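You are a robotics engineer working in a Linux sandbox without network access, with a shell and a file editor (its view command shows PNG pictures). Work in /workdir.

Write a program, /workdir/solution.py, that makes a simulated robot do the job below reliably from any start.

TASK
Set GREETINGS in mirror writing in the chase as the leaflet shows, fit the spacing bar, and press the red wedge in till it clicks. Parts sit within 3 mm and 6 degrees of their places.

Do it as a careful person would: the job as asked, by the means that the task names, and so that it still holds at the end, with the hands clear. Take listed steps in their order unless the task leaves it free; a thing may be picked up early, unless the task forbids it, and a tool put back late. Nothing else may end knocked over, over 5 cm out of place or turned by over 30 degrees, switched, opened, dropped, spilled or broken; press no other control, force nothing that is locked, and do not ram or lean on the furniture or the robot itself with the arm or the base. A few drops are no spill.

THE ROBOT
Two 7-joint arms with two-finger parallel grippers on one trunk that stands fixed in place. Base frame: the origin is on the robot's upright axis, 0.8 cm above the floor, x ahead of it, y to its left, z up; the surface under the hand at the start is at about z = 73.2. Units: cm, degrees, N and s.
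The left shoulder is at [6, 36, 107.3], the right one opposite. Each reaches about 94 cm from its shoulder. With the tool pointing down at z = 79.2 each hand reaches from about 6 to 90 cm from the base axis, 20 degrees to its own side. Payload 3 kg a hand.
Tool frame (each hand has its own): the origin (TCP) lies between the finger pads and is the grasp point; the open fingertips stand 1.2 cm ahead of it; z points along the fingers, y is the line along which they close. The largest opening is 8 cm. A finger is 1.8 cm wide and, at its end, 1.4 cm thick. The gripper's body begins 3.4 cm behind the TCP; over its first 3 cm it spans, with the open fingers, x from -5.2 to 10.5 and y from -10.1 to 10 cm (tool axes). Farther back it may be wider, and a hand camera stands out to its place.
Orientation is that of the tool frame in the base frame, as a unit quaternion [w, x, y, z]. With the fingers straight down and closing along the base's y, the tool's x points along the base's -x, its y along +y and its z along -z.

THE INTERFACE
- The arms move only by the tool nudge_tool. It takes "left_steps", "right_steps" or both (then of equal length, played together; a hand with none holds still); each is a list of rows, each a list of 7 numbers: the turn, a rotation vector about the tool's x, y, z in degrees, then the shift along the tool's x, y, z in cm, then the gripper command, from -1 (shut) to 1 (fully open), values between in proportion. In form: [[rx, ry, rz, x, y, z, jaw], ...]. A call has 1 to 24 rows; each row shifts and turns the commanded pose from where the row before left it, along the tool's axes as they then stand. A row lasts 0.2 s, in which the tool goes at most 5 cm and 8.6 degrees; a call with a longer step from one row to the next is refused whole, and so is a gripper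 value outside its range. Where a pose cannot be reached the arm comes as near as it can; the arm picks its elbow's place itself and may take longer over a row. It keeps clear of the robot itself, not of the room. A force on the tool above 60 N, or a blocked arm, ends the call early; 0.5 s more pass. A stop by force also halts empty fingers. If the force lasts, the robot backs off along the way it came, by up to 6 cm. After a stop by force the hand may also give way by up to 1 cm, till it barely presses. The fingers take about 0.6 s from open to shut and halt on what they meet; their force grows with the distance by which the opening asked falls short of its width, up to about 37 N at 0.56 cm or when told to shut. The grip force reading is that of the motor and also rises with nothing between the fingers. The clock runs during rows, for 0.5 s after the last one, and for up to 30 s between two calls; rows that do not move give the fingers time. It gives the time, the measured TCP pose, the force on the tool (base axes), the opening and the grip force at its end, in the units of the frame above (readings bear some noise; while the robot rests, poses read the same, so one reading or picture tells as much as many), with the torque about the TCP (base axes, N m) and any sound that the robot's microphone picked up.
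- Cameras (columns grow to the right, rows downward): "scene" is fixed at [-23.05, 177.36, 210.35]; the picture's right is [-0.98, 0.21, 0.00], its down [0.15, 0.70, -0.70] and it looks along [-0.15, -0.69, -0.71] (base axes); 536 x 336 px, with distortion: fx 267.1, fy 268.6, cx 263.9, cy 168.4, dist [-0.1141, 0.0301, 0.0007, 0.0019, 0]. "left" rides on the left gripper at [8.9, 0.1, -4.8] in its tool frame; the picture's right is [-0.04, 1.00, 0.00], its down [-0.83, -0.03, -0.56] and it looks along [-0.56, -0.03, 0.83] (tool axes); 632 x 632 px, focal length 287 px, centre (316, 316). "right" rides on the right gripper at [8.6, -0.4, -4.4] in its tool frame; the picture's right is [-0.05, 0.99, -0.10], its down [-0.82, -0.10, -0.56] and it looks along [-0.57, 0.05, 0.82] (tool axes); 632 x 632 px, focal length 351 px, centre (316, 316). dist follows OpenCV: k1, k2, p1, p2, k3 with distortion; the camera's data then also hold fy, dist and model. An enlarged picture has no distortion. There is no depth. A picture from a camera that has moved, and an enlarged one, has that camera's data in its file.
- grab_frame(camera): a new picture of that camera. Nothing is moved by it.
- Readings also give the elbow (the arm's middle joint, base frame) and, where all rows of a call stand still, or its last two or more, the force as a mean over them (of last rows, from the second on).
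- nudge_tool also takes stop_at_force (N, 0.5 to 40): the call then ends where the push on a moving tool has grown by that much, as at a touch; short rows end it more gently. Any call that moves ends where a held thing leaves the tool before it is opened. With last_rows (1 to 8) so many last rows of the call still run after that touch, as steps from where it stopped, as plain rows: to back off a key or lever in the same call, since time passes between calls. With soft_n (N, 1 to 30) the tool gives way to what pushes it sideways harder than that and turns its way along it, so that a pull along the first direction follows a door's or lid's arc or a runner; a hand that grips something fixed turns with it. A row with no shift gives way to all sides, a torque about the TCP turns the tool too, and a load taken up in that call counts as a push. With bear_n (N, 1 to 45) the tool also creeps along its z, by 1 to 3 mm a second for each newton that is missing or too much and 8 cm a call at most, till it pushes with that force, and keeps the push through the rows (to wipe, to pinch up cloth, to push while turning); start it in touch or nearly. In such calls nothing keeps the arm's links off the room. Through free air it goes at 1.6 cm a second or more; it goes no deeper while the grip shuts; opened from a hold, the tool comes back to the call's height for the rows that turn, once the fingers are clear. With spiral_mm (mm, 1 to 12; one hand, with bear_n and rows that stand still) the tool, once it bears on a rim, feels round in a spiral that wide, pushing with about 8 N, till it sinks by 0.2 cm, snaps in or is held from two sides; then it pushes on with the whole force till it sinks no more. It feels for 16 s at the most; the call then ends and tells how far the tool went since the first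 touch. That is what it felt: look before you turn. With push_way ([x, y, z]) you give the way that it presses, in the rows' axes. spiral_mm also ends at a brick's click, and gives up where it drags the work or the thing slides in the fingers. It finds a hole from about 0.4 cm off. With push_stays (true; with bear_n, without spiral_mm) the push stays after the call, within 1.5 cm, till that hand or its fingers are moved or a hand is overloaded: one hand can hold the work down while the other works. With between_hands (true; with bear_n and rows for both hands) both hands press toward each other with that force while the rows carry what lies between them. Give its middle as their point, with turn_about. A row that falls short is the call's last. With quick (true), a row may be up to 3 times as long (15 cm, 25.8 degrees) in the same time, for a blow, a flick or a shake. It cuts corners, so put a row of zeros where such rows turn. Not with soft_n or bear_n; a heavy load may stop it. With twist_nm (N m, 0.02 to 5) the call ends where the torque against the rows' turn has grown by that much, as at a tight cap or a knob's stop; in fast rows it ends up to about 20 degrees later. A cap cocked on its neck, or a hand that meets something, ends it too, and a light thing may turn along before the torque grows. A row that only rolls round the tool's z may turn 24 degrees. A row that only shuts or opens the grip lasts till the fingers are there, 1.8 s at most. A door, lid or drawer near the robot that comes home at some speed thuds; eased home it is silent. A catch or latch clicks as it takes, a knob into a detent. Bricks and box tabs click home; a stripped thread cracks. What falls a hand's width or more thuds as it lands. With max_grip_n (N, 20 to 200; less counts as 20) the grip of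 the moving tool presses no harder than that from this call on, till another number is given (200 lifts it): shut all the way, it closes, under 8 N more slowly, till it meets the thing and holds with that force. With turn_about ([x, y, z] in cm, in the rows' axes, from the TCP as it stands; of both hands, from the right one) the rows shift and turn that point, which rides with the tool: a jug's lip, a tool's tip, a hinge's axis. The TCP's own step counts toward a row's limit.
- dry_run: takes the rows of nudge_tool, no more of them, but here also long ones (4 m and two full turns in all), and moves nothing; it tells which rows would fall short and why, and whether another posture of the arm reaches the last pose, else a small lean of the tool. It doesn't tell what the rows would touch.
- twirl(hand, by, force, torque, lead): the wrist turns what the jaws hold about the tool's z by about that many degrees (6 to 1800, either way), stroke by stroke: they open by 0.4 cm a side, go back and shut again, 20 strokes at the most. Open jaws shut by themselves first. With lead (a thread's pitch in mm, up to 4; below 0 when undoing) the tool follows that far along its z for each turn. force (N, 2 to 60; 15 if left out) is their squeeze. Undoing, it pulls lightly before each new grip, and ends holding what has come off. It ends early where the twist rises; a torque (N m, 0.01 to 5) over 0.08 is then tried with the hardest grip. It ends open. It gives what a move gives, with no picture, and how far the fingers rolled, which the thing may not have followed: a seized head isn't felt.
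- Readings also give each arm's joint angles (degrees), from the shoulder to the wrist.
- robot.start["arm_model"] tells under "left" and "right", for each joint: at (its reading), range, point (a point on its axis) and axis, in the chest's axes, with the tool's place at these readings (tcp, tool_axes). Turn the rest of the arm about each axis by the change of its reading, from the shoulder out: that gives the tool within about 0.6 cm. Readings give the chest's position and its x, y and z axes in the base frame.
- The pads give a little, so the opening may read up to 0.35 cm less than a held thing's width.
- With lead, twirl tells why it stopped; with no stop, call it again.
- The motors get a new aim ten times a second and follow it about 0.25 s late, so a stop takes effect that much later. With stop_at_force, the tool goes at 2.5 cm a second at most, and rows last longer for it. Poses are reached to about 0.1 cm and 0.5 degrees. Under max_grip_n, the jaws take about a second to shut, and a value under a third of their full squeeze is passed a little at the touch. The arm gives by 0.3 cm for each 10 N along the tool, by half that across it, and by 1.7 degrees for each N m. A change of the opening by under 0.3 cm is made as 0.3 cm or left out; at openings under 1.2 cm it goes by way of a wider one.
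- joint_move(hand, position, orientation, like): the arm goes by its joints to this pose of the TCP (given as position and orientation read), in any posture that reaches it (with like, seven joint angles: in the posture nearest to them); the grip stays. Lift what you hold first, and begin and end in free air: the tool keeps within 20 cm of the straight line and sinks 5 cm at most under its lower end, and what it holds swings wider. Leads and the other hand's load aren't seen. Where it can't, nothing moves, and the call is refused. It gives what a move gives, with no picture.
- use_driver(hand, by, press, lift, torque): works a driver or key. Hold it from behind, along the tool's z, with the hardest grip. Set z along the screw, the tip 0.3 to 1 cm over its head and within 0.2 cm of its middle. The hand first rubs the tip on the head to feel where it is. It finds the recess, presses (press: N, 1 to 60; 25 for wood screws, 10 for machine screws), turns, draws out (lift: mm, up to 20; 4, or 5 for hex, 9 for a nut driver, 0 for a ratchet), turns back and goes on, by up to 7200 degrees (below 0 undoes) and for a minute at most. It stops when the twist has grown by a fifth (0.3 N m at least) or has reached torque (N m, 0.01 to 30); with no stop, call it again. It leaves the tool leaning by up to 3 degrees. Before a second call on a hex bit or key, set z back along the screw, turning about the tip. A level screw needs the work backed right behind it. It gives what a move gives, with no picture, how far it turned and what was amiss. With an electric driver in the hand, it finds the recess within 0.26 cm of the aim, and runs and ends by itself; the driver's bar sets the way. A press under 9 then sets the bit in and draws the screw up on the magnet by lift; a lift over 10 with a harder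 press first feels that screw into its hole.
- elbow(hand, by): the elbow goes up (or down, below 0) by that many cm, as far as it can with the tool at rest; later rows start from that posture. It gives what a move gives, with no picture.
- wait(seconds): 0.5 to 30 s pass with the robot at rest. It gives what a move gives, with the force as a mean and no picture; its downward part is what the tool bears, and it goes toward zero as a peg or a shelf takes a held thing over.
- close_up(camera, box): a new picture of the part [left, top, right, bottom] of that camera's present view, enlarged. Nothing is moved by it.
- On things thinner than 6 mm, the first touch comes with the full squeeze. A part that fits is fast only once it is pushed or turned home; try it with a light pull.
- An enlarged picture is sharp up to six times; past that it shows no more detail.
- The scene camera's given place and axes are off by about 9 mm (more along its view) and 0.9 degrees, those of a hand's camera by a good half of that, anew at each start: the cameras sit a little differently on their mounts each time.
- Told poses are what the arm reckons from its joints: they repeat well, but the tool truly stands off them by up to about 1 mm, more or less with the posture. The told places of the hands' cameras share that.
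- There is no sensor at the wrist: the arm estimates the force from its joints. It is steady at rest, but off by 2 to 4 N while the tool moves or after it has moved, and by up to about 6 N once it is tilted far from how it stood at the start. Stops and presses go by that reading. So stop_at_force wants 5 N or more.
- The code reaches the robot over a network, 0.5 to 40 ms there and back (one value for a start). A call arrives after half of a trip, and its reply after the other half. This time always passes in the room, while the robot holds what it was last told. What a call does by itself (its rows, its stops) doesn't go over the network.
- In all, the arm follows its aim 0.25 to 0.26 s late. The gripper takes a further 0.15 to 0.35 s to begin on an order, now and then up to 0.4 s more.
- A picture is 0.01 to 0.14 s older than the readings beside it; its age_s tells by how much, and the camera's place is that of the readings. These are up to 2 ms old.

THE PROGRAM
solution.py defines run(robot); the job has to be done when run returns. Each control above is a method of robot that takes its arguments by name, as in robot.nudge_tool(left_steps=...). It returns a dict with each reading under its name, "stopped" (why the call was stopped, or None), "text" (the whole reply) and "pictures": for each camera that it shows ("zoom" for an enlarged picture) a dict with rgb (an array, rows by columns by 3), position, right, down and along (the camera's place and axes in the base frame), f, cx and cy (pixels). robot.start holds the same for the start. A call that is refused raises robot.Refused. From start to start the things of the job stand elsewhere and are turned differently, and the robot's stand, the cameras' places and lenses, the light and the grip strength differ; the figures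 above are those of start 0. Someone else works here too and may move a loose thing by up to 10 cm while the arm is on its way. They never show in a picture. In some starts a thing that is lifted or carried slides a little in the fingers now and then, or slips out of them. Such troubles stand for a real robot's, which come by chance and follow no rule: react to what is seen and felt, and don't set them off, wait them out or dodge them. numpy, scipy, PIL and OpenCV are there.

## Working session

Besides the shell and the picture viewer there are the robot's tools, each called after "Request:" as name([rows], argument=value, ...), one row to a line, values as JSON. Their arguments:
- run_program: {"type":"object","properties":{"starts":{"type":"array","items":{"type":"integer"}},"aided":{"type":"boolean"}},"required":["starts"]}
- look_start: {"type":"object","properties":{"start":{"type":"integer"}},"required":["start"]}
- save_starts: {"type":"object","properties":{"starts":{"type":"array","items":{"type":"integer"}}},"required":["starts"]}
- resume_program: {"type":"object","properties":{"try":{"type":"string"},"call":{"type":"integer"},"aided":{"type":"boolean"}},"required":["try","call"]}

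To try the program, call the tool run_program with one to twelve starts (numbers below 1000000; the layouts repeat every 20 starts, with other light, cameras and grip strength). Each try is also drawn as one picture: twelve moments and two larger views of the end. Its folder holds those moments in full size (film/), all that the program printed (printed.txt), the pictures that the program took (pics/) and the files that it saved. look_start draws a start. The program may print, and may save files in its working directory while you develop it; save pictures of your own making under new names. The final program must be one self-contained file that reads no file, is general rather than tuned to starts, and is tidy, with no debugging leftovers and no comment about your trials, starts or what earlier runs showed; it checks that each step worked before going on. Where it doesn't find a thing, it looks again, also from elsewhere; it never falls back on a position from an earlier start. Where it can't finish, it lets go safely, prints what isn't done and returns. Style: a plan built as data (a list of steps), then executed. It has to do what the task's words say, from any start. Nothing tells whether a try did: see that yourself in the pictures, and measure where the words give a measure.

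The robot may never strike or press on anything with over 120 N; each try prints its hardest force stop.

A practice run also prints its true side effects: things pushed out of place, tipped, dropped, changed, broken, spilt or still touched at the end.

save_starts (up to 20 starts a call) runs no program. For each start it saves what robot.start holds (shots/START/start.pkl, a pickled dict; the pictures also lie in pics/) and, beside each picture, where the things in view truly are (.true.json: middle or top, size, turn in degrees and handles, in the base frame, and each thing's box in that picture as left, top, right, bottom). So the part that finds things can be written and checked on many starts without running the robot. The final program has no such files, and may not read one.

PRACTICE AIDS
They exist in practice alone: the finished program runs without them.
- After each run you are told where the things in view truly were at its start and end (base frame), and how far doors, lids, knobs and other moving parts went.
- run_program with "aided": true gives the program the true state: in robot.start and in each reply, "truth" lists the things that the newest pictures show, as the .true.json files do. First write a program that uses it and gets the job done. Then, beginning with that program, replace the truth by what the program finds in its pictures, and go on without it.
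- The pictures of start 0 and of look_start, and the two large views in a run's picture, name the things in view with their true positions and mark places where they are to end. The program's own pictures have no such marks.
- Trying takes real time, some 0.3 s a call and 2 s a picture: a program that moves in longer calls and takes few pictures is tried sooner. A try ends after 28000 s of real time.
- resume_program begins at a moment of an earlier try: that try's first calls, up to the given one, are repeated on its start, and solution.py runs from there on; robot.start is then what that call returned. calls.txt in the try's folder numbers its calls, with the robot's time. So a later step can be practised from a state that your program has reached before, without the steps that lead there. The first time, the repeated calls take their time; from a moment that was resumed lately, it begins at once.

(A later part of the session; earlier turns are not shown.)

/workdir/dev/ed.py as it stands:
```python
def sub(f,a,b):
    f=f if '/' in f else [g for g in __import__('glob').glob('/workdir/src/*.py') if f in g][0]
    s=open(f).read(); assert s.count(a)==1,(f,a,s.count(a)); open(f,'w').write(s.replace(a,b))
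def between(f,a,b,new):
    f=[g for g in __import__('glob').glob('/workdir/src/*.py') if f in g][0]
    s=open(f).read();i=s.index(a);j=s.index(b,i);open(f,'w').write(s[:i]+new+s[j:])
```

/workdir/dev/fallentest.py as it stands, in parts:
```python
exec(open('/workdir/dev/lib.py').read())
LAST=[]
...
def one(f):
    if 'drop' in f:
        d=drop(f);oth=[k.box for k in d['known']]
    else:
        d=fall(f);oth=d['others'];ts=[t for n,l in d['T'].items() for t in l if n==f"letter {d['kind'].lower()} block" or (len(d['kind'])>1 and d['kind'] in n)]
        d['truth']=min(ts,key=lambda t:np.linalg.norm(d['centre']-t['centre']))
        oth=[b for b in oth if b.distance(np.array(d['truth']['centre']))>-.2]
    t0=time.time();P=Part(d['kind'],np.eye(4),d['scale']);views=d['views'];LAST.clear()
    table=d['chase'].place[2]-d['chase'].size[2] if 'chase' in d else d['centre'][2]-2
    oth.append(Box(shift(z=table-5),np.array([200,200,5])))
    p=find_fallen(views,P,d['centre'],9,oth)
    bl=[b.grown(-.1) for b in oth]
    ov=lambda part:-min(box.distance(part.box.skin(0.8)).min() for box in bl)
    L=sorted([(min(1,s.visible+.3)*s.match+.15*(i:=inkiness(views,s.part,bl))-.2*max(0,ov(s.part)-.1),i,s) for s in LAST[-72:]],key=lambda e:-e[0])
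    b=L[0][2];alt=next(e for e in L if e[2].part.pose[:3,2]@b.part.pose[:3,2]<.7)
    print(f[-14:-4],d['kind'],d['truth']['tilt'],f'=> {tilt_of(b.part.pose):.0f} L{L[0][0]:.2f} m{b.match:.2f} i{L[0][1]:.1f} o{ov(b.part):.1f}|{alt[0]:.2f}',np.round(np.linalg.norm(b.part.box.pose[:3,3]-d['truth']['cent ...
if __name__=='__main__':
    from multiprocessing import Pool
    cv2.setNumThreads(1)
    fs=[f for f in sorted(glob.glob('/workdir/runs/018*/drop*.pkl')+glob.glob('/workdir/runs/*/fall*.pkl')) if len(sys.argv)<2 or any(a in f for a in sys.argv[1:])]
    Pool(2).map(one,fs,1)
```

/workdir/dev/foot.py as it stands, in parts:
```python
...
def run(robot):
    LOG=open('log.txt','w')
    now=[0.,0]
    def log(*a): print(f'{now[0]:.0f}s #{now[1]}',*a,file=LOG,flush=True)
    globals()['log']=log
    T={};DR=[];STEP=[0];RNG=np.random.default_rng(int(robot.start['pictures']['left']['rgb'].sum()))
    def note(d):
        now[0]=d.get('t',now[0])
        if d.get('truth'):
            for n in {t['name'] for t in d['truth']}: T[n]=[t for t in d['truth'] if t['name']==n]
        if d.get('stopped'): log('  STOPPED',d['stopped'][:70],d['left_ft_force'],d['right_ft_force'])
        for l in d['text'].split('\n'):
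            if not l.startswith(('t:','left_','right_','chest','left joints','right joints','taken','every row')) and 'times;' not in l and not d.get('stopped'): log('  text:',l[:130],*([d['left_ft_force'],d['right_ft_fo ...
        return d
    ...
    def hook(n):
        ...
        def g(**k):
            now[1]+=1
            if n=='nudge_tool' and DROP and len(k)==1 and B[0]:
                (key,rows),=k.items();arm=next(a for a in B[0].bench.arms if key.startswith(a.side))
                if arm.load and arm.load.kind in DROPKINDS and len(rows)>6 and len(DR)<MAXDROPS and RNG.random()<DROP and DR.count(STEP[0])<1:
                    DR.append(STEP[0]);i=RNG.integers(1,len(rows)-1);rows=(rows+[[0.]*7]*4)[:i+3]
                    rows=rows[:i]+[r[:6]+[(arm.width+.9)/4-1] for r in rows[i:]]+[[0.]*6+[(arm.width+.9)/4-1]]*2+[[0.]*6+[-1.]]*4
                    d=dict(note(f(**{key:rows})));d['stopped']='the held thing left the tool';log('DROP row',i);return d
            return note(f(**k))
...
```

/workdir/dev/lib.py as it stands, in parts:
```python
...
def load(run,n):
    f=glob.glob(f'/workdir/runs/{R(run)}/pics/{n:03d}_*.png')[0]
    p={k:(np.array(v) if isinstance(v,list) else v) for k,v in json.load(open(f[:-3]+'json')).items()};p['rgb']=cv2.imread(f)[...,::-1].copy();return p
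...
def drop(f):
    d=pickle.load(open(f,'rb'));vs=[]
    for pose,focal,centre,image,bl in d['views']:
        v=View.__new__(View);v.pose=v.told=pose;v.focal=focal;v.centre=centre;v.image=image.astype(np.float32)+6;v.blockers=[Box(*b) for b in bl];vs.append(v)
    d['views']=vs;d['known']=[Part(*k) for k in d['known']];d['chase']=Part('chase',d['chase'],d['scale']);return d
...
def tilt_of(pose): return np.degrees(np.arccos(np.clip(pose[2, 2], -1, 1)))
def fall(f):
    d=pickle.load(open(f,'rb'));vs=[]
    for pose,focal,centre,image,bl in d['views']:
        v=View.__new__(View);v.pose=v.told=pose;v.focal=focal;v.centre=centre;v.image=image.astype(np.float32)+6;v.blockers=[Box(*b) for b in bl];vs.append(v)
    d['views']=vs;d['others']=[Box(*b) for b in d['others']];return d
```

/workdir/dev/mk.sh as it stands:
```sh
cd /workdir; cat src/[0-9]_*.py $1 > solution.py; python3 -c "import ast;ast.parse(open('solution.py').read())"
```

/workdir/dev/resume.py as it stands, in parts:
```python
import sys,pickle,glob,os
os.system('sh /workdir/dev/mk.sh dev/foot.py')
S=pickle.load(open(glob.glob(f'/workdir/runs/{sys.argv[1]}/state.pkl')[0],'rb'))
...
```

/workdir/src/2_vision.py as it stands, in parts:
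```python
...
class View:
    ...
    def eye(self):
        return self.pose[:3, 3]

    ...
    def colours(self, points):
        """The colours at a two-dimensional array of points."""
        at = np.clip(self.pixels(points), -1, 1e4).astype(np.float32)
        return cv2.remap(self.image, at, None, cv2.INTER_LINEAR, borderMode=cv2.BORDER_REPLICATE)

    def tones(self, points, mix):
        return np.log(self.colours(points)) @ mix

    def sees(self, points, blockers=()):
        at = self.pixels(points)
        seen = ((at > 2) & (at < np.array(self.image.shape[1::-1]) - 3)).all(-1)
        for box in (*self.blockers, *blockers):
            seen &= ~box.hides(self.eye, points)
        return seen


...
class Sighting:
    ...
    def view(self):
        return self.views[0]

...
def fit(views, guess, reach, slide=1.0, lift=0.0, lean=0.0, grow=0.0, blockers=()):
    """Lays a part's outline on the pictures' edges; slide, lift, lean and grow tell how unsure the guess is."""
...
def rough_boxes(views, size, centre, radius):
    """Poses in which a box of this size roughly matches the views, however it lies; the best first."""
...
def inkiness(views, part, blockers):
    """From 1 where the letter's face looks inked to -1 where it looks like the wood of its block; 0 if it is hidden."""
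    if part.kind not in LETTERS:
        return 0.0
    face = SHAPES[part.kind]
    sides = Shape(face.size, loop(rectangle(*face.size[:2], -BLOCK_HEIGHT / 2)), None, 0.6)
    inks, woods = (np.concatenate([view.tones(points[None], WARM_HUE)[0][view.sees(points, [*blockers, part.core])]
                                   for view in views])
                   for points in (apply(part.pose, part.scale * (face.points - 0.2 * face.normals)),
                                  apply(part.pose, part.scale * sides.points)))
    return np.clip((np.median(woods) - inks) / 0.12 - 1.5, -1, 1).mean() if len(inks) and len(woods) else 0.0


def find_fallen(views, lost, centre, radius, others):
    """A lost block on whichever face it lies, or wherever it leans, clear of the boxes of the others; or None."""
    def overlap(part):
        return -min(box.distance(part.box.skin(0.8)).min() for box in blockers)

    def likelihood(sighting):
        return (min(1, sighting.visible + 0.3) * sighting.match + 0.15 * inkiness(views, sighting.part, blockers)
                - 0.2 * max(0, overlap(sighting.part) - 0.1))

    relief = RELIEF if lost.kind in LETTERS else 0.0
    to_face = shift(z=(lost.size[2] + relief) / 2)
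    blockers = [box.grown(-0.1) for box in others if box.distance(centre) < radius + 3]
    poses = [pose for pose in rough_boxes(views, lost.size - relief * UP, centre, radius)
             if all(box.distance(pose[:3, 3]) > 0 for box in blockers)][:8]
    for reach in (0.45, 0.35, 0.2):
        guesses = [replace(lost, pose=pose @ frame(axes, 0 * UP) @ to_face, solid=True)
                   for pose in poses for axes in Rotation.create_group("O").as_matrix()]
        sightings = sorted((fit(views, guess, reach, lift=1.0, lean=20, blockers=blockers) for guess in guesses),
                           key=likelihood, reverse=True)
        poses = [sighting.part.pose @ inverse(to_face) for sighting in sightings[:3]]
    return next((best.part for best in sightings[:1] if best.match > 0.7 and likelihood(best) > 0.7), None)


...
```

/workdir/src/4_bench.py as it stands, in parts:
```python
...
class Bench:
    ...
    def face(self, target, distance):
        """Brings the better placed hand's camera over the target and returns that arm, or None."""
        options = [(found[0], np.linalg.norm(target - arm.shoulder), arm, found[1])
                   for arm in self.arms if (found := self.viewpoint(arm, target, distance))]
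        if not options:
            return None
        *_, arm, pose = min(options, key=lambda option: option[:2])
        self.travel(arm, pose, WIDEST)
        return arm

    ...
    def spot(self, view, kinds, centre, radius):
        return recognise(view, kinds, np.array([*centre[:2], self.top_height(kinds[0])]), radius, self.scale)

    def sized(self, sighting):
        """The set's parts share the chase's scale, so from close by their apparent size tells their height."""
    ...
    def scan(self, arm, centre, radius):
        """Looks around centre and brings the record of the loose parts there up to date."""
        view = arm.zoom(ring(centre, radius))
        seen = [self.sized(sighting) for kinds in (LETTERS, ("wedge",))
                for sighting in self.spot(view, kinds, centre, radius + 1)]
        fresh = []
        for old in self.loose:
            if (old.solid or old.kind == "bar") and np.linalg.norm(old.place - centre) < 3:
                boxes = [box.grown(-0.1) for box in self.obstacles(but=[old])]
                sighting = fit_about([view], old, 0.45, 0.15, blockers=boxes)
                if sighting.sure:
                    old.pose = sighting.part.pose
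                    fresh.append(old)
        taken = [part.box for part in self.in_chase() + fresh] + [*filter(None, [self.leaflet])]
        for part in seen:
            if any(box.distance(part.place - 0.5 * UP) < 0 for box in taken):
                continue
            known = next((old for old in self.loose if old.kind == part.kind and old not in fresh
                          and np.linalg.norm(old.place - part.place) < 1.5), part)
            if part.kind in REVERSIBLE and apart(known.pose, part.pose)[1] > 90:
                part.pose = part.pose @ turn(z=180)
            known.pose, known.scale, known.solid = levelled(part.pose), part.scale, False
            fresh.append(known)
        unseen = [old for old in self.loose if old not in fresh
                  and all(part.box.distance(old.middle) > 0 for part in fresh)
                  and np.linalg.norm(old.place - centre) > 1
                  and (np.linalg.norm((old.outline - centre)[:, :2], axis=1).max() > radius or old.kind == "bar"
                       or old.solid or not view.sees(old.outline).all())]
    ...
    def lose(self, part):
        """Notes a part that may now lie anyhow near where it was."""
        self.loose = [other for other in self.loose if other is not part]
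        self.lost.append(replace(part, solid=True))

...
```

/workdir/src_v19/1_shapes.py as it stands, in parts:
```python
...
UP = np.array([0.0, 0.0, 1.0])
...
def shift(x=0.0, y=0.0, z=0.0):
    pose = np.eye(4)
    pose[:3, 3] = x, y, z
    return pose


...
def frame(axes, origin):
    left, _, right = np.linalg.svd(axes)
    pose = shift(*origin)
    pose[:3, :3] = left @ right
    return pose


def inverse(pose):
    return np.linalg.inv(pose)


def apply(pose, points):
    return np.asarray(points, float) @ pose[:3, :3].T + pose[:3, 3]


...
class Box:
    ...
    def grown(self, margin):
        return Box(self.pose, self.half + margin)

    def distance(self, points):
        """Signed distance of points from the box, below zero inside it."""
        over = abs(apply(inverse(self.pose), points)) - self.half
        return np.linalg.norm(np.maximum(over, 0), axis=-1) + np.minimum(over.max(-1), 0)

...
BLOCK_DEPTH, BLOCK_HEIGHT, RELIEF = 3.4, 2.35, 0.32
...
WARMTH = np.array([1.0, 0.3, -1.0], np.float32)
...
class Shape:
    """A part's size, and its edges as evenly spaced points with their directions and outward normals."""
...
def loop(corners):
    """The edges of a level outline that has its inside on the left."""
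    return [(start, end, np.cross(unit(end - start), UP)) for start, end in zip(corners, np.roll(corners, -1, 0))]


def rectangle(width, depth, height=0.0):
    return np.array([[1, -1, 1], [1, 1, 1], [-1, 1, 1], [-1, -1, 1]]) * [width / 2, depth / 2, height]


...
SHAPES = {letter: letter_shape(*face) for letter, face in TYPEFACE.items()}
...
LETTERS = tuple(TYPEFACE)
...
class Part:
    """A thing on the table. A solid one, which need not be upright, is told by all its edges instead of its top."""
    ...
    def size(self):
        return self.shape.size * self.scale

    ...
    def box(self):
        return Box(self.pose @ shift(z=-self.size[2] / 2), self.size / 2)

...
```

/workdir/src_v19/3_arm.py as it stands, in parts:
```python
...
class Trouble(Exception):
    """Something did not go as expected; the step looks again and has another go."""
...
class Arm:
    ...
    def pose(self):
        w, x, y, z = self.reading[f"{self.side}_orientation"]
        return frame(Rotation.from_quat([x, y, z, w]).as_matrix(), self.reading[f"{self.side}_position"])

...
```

```bash
cd /workdir && cat /tmp/fallen.txt; grep -H "left the tool" runs/00*/log.txt runs/01[0-7]*/log.txt | cut -c1-60;  grep -H "slipped\|no longer in" runs/00*/log.txt runs/01[0-7]*/log.txt | cut -c1-100
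```

```text
rt56/drop0 wedge 90 => 90 L0.93 m0.93 i0.0 o-1.0|0.86 0.1 
rt56/drop1 I 0 => 2 L0.96 m0.81 i1.0 o-0.6|0.79 0.1 
rt56/drop2 N 90 => 90 L0.66 m0.90 i-0.9 o0.6|0.59 0.1 NONE
rt56/drop3 T 0 => 0 L1.02 m0.87 i1.0 o-1.6|0.86 0.1 
rt57/drop0 I 90 => 89 L1.05 m0.90 i1.0 o-0.9|0.92 0.1 
rt56/drop4 S 180 => 179 L0.89 m0.89 i0.0 o-0.2|0.70 0.1 
rt57/drop1 wedge 90 => 90 L0.95 m0.95 i0.0 o-1.0|0.84 0.1 
rt57/drop2 E 0 => 180 L0.91 m0.91 i0.0 o-0.6|0.69 6.3 
rt57/drop3 T 90 => 178 L0.77 m0.77 i0.0 o-0.1|0.76 0.1 
rt57/drop4 N 90 => 90 L0.91 m0.84 i0.5 o-0.2|0.70 0.1 
rt57/drop5 R 90 => 90 L0.90 m0.81 i0.6 o-0.2|0.88 0.2 
rt58/drop0 I 0 => 0 L1.01 m0.86 i1.0 o-1.9|0.84 0.0 
rt58/drop1 wedge 90 => 90 L0.93 m0.93 i0.0 o-0.2|0.83 0.1 
rt58/drop2 T 0 => 0 L1.04 m0.89 i1.0 o-0.1|0.86 0.1 
rt58/drop3 E 0 => 0 L1.02 m0.87 i1.0 o-0.1|0.79 0.1 
rt58/drop4 N 173 => 173 L0.92 m0.92 i0.0 o-0.5|0.65 0.0 
rt58/drop5 S 90 => 90 L1.04 m0.89 i1.0 o-0.9|0.81 0.0 
rt59/drop0 I 19 => 19 L1.05 m0.90 i1.0 o-0.9|0.86 0.1 
rt59/drop1 wedge 90 => 90 L0.97 m0.97 i0.0 o-1.0|0.86 0.1 
rt59/drop2 N 0 => 0 L1.07 m0.92 i1.0 o-1.9|0.88 0.1 
rt59/drop3 E 90 => 179 L0.80 m0.80 i0.0 o-0.3|0.77 0.2 
rt59/drop4 T 90 => 91 L0.77 m0.88 i0.0 o0.7|0.74 0.4 
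rt59/drop5 G 180 => 180 L0.93 m0.93 i0.0 o-0.6|0.69 0.1 
rt60/drop0 I 48 => 48 L1.04 m0.89 i1.0 o0.1|0.86 0.1 
rt60/drop1 wedge 90 => 90 L0.91 m0.91 i0.0 o0.1|0.85 0.2 
rt60/drop2 N 90 => 90 L1.06 m0.91 i1.0 o-0.8|0.77 0.1 
rt60/drop3 G 90 => 90 L0.72 m0.85 i-0.9 o0.1|0.70 0.1 
rt60/drop4 E 180 => 180 L0.93 m0.93 i0.0 o0.1|0.75 0.1 
rt61/drop0 wedge 0 => 0 L0.91 m0.91 i0.0 o-0.1|0.75 0.1 
rt61/drop1 I 105 => 106 L1.02 m0.89 i0.9 o-0.2|0.86 0.1 
rt61/drop2 N 90 => 90 L0.77 m0.86 i-0.6 o-0.4|0.72 0.1 
rt61/drop3 S 90 => 90 L0.85 m0.83 i0.1 o-0.1|0.83 0.1 
rt61/drop4 E 23 => 23 L1.00 m0.85 i1.0 o-0.9|0.96 0.1 
64/fall136 R 0 => 0 L0.97 m0.83 i1.0 o-0.1|0.77 0.1 
64/fall231 E 0 => 0 L0.97 m0.82 i1.0 o-0.1|0.78 0.1 
64/fall353 I 0 => 0 L1.02 m0.87 i1.0 o-0.5|0.84 0.1 
64/fall299 T 0 => 1 L0.97 m0.83 i1.0 o-0.1|0.79 0.2 
64/fall482 G 0 => 0 L0.97 m0.82 i1.0 o-0.1|0.83 0.1 
64/fall424 N 0 => 0 L1.04 m0.89 i1.0 o-0.6|0.84 0.1 
64/fall495 G 0 => 1 L1.00 m0.85 i1.0 o-0.1|0.82 0.0 
71/fall121 E 0 => 0 L1.01 m0.86 i1.0 o-0.4|0.82 0.0 
71/fall353 N 180 => 180 L0.91 m0.91 i0.0 o0.0|0.55 0.2 
71/fall289 N 0 => 1 L1.00 m0.85 i1.0 o-0.1|0.83 0.2 
76/fall114 R 0 => 1 L1.00 m0.85 i1.0 o-0.1|0.83 0.1 
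76/fall187 E 0 => 0 L0.98 m0.83 i1.0 o-0.5|0.82 0.1 
76/fall284 N 0 => 0 L0.99 m0.84 i1.0 o-0.1|0.86 0.1 
76/fall334 G 0 => 0 L0.99 m0.84 i1.0 o-0.1|0.87 0.1 
76/fall457 wedge 32 => 31 L0.87 m0.87 i0.0 o-0.0|0.77 0.1 
76/fall384 S 0 => 0 L1.03 m0.88 i1.0 o-0.6|0.87 0.1 
77/fall143 R 0 => 0 L1.03 m0.88 i1.0 o-0.2|0.90 0.1 
77/fall195 E 90 => 180 L0.80 m0.80 i0.0 o-0.3|0.79 0.2 
77/fall265 E 90 => 179 L0.86 m0.86 i0.0 o-0.1|0.68 16.5 
77/fall351 T 0 => 0 L1.04 m0.89 i1.0 o-0.1|0.89 0.1 
77/fall410 I 0 => 120 L0.72 m0.59 i0.9 o-0.8|0.67 20.7 NONE
77/fall504 G 0 => 0 L1.01 m0.86 i1.0 o-0.2|0.83 0.1 
77/fall598 wedge 0 => 0 L0.93 m0.93 i0.0 o-0.1|0.79 0.1 
t77/fall91 G 0 => 1 L1.01 m0.86 i1.0 o-0.2|0.85 0.0 
78/fall180 T 180 => 180 L0.86 m0.86 i0.0 o-0.1|0.61 0.1 
78/fall261 T 180 => 179 L0.86 m0.86 i0.0 o-0.1|0.64 0.1 
78/fall293 T 180 => 180 L0.87 m0.87 i0.0 o-0.1|0.63 0.1 
78/fall325 T 180 => 179 L0.83 m0.83 i0.0 o-0.1|0.61 0.1 
78/fall357 T 180 => 179 L0.86 m0.86 i0.0 o-0.1|0.62 0.1 
79/fall115 R 0 => 0 L1.03 m0.88 i1.0 o-0.1|0.83 0.1 
79/fall166 E 18 => 18 L0.96 m0.81 i1.0 o-0.1|0.78 0.1 
79/fall222 E 0 => 0 L1.02 m0.87 i1.0 o-0.1|0.76 0.1 
79/fall352 G 0 => 0 L1.02 m0.87 i1.0 o-0.1|0.81 0.1 
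runs/012_start0/log.txt:476s #350   STOPPED stopped in row 2
runs/012_start0/log.txt:476s #350 TROUBLE the right hand was
runs/016_start21/log.txt:284s #178   STOPPED stopped in row 
runs/017_start44/log.txt:290s #179   STOPPED stopped in row 
runs/017_start55/log.txt:190s #113   STOPPED stopped in row 
runs/016_start21/log.txt:284s #178 TROUBLE the E slipped out of the fingers
runs/017_start44/log.txt:290s #179 TROUBLE the E slipped out of the fingers
runs/017_start55/log.txt:190s #113 TROUBLE the R slipped out of the fingers
```

```bash
cd /workdir && cat > dev/inkdata.py <<'E'
exec(open('/workdir/dev/lib.py').read())
def one(f):
    if 'drop' in f:
        d=drop(f);oth=[k.box for k in d['known'] if k.kind!='chase']
    else:
        d=fall(f);oth=d['others'];ts=[t for n,l in d['T'].items() for t in l if n==f"letter {d['kind'].lower()} block" or (len(d['kind'])>1 and d['kind'] in n)]
        d['truth']=min(ts,key=lambda t:np.linalg.norm(d['centre']-t['centre']))
    if d['kind']=='wedge': return
    c=np.array(d['truth']['centre']);oth=[b for b in oth if -.2<b.distance(c)<6]
    lost=Part(d['kind'],np.eye(4),d['scale']);views=d['views'];bl=[b.grown(-.1) for b in oth]
    to_face = shift(z=(lost.size[2] + RELIEF) / 2)
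    poses=rough_boxes(views, lost.size - RELIEF * UP, c+[1,1,0], 1.1)[:1]
    if not poses: return
    for reach in (.45,.35,.2):
        S=[fit(views,replace(lost, pose=pose @ frame(axes, 0 * UP) @ to_face, solid=True),reach, lift=1.0, lean=20, blockers=bl) for pose in poses for axes in Rotation.create_group("O").as_matrix()]
        S.sort(key=lambda s:-s.match);poses=[s.part.pose@inverse(to_face) for s in S[:2]]
    out=[]
    for s in S:
        if s.match<.65: continue
        part=s.part;face = SHAPES[part.kind]
        sides = Shape(face.size, loop(rectangle(*face.size[:2], -BLOCK_HEIGHT / 2)), None, 0.6)
        cols=[[np.log(view.colours(points[None])[0][view.sees(points, [*bl, part.core])]) for view in views] for points in (apply(part.pose, part.scale * (face.points - 0.2 * face.normals)),apply(part.pose, part.scale * sides.points))]
        out.append(dict(tilt=tilt_of(part.pose),m=s.match,v=s.visible,n=len(s.hits),cols=cols,err=np.linalg.norm(part.middle-c)))
    return f[-14:-4],d['kind'],d['truth']['tilt'],out
if __name__=='__main__':
    from multiprocessing import Pool
    cv2.setNumThreads(1)
    fs=sorted(glob.glob('/workdir/runs/018*/drop*.pkl')+glob.glob('/workdir/runs/*/fall*.pkl'))
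    pickle.dump([r for r in Pool(2).map(one,fs,1) if r and r[3]],open('/tmp/ink.pkl','wb'))
E
time OMP_NUM_THREADS=1 python3 dev/inkdata.py; cat > /tmp/t.py <<'E'
import pickle,numpy as np,itertools
D=pickle.load(open('/tmp/ink.pkl','rb'));print(len(D))
def ink(c,g,w,o):
    i,wd=(np.concatenate(x)@[1,g,-1] for x in c['cols'])
    return np.clip((np.median(wd)-i)/w-o,-1,1).mean() if len(i) and len(wd) else 0
R=[]
for g,w,o,k in itertools.product((0,.2,.3,.45,.6),(.1,.15,.2),(.5,1,1.5),(.1,.15,.2)):
    M=[]
    for n,kind,t,C in D:
        L=[min(1,c['v']+.3)*c['m']+k*ink(c,g,w,o) for c in C]
        good=[abs(c['tilt']-t)<10 and c['err']<.25 for c in C]
        bad=[abs(c['tilt']-t)>30 or c['err']>.28 for c in C]
        if not any(good): continue
        M.append((max(l for l,x in zip(L,good) if x)-max([l for l,x in zip(L,bad) if x]+[.7]),n,kind,t))
    M.sort();R.append((np.mean([m[0] for m in M[:6]]),g,w,o,k,[(round(float(m[0]),2),m[1]) for m in M[:4]]))
R.sort(reverse=True)
for r in R[:12]: print(r)
E
python3 /tmp/t.py
```

```text
56
(np.float64(0.09855913370026285), 0.3, 0.15, 1, 0.2, [(0.05, 'rt61/drop4'), (0.06, 'rt60/drop4'), (0.11, 'rt57/drop0'), (0.11, '77/fall195')])
(np.float64(0.09823671923196281), 0.3, 0.1, 1.5, 0.2, [(0.05, 'rt61/drop4'), (0.07, 'rt60/drop4'), (0.11, 'rt57/drop0'), (0.11, '77/fall195')])
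(np.float64(0.09703978279212029), 0.2, 0.1, 1, 0.2, [(0.05, 'rt61/drop4'), (0.09, 'rt60/drop4'), (0.1, '77/fall195'), (0.11, 'rt56/drop2')])
(np.float64(0.09395230282846462), 0.3, 0.2, 1, 0.2, [(0.06, 'rt61/drop4'), (0.09, 'rt60/drop4'), (0.09, 'rt61/drop3'), (0.1, 'rt60/drop3')])
(np.float64(0.0918922345369378), 0.3, 0.1, 1.5, 0.15, [(0.05, 'rt61/drop4'), (0.08, 'rt60/drop4'), (0.1, '77/fall195'), (0.1, '76/fall334')])
(np.float64(0.09181560425487828), 0.2, 0.2, 0.5, 0.2, [(0.05, 'rt61/drop4'), (0.08, 'rt60/drop4'), (0.1, 'rt56/drop2'), (0.11, '77/fall195')])
(np.float64(0.09158581701114075), 0.2, 0.1, 1, 0.15, [(0.05, 'rt61/drop4'), (0.09, '77/fall195'), (0.1, 'rt60/drop4'), (0.1, 'rt59/drop4')])
(np.float64(0.09155007726025226), 0.3, 0.15, 1, 0.15, [(0.05, 'rt61/drop4'), (0.08, 'rt60/drop4'), (0.1, '77/fall195'), (0.1, '76/fall334')])
(np.float64(0.08964956507713749), 0.2, 0.15, 0.5, 0.15, [(0.05, 'rt61/drop4'), (0.09, 'rt60/drop4'), (0.09, '77/fall195'), (0.1, 'rt56/drop2')])
(np.float64(0.08897971319217768), 0.2, 0.15, 0.5, 0.2, [(0.05, 'rt61/drop4'), (0.07, 'rt60/drop4'), (0.09, 'rt56/drop4'), (0.1, '77/fall195')])
(np.float64(0.08880561945757165), 0.2, 0.1, 0.5, 0.15, [(0.05, 'rt61/drop4'), (0.08, 'rt60/drop4'), (0.09, '77/fall195'), (0.1, 'rt56/drop4')])
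(np.float64(0.08718551856703789), 0.3, 0.2, 1, 0.15, [(0.06, 'rt61/drop4'), (0.08, 'rt61/drop3'), (0.08, 'rt59/drop4'), (0.09, 'rt60/drop3')])
real	4m4.251s
user	7m51.416s
sys	0m6.295s
```

```bash
cd /workdir && cat > /tmp/e.py <<'E'
exec(open('dev/ed.py').read())
between('2_','    inks, woods = (np.concatenate','def find_fallen','''    samples = (apply(part.pose, part.scale * points) for points in (face.points - 0.2 * face.normals, sides.points))
    inks, woods = (np.concatenate([view.tones(points[None], WARMTH)[0][view.sees(points, [*blockers, part.core])]
                                   for view in views]) for points in samples)
    return np.clip((np.median(woods) - inks) / 0.15 - 1, -1, 1).mean() if len(inks) and len(woods) else 0.0


''')
sub('2_','0.15 * inkiness','0.2 * inkiness')
sub('4_','''        seen = [self.sized(sighting) for kinds in (LETTERS, ("wedge",))
                for sighting in self.spot(view, kinds, centre, radius + 1)]
''','''        sightings = self.spot(view, LETTERS, centre, radius + 1)
        if all(np.linalg.norm(old.place - centre) < radius for old in self.loose if old.kind == "wedge"):
            sightings += sorted(self.spot(view, ("wedge",), centre, radius + 1), key=lambda each: -each.contrast)[:1]
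''')
sub('4_','''        for part in seen:
            if any(box.distance(part.place - 0.5 * UP) < 0 for box in taken):
                continue
            known = next((old for old in self.loose if old.kind == part.kind and old not in fresh
                          and np.linalg.norm(old.place - part.place) < 1.5), part)
''','''        for sighting in sightings:
            part = self.sized(sighting)
            known = next((old for old in self.loose if old.kind == part.kind and old not in fresh
                          and np.linalg.norm(old.place - part.place) < 1.5), part)
            if known is part and sighting.visible < 0.85 or any(box.distance(part.place - UP / 2) < 0 for box in taken):
                continue
''')
sub('6_','''        if not options:
            raise Trouble(f"neither hand can get a grip''','''        if not options:
            for part in choices:
                self.bench.lose(part)
            raise Trouble(f"neither hand can get a grip''')
sub('dev/foot.py',"""        now[0]=d.get('t',now[0])
""","""        now[0]=d.get('t',now[0])
        if 'left_joint angles' in d: print(now[1],*[x for s in ('left','right') for x in (*d[s+'_joint angles'],*d[s+'_position'],d[s+'_elbow'][2])],file=JT)
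""")
sub('dev/foot.py',"    now=[0.,0]\n","    now=[0.,0];JT=open('joints.txt','w',1)\n")
E
python3 /tmp/e.py; sed -i 's/i=RNG.integers(1,len(rows)-1)/i=RNG.integers(1,min(len(rows)-1,15))/' dev/foot.py; cat dev/only_bar.py dev/resume.py dev/rep.py; sh dev/mk.sh dev/foot.py
```

```text
def hover_bar(t):
    b=t.bench
    for kind in ('bar','wedge'):
        part=[p for p in b.loose if p.kind==kind][0]
        way=t.planner.choose(part,t.seat_pose(seat_of(kind)))
        home=part.pose
        if t.pick(part,way):
            way.arm.go(raised(way.arm.aim,2),pace=1)
            t.check_load(way.arm)
            t.set_down(way.arm,home)
PLAN[3:]=[Step('bar test',hover_bar)]
import sys,pickle,glob,os
os.system('sh /workdir/dev/mk.sh dev/foot.py')
S=pickle.load(open(glob.glob(f'/workdir/runs/{sys.argv[1]}/state.pkl')[0],'rb'))
open('/workdir/solution.py','a').write(f"RESUME={S['SNAP'][int(sys.argv[2])]!r}\n"+(open(sys.argv[3]).read() if sys.argv[3:] else ''))
import sys,glob,re,pickle,numpy as np
W=dict(g=2.7,r=2.5,e=2.1,t=2.3,i=1.2,n=2.9,s=2.2)
for d in sorted(glob.glob(f'/workdir/runs/{int(sys.argv[1]):03d}_*'),key=lambda d:int(d.split('start')[1])):
    L=open(d+'/log.txt').read().split('\n')
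    print('--',d.split('/')[-1],L[-2][:22],open(d+'/printed.txt').read().strip().split('\n')[-1][:30])
    f=lambda k:[float(re.search(r' m(\d\.\d+)',l)[1]) for l in L if k in l]
    fin=[l for l in L if 'SEAT' in l and ' 0.3 [' in l]
    off=[np.hypot(*map(float,re.search(r'\[(.*?)\]',l)[1].split())) for l in fin]
    print('   min match: load',min(f('  load'),default=0),'chase',min(f('  chase'),default=0),'seat',min(f('SEAT'),default=0),'| final off',round(max(off,default=0),2),'| picks',sum(' pick ' in l for l in L),'false',sum(' pick ' in l and 'False' in l for l in L))
    n=0
    for l in L:
        if 'TROUBLE' in l or 'heard' in l or 'OFF' in l or 'fall short' in l:
            n+=1
            if n<7: print('   ',l[:130])
```

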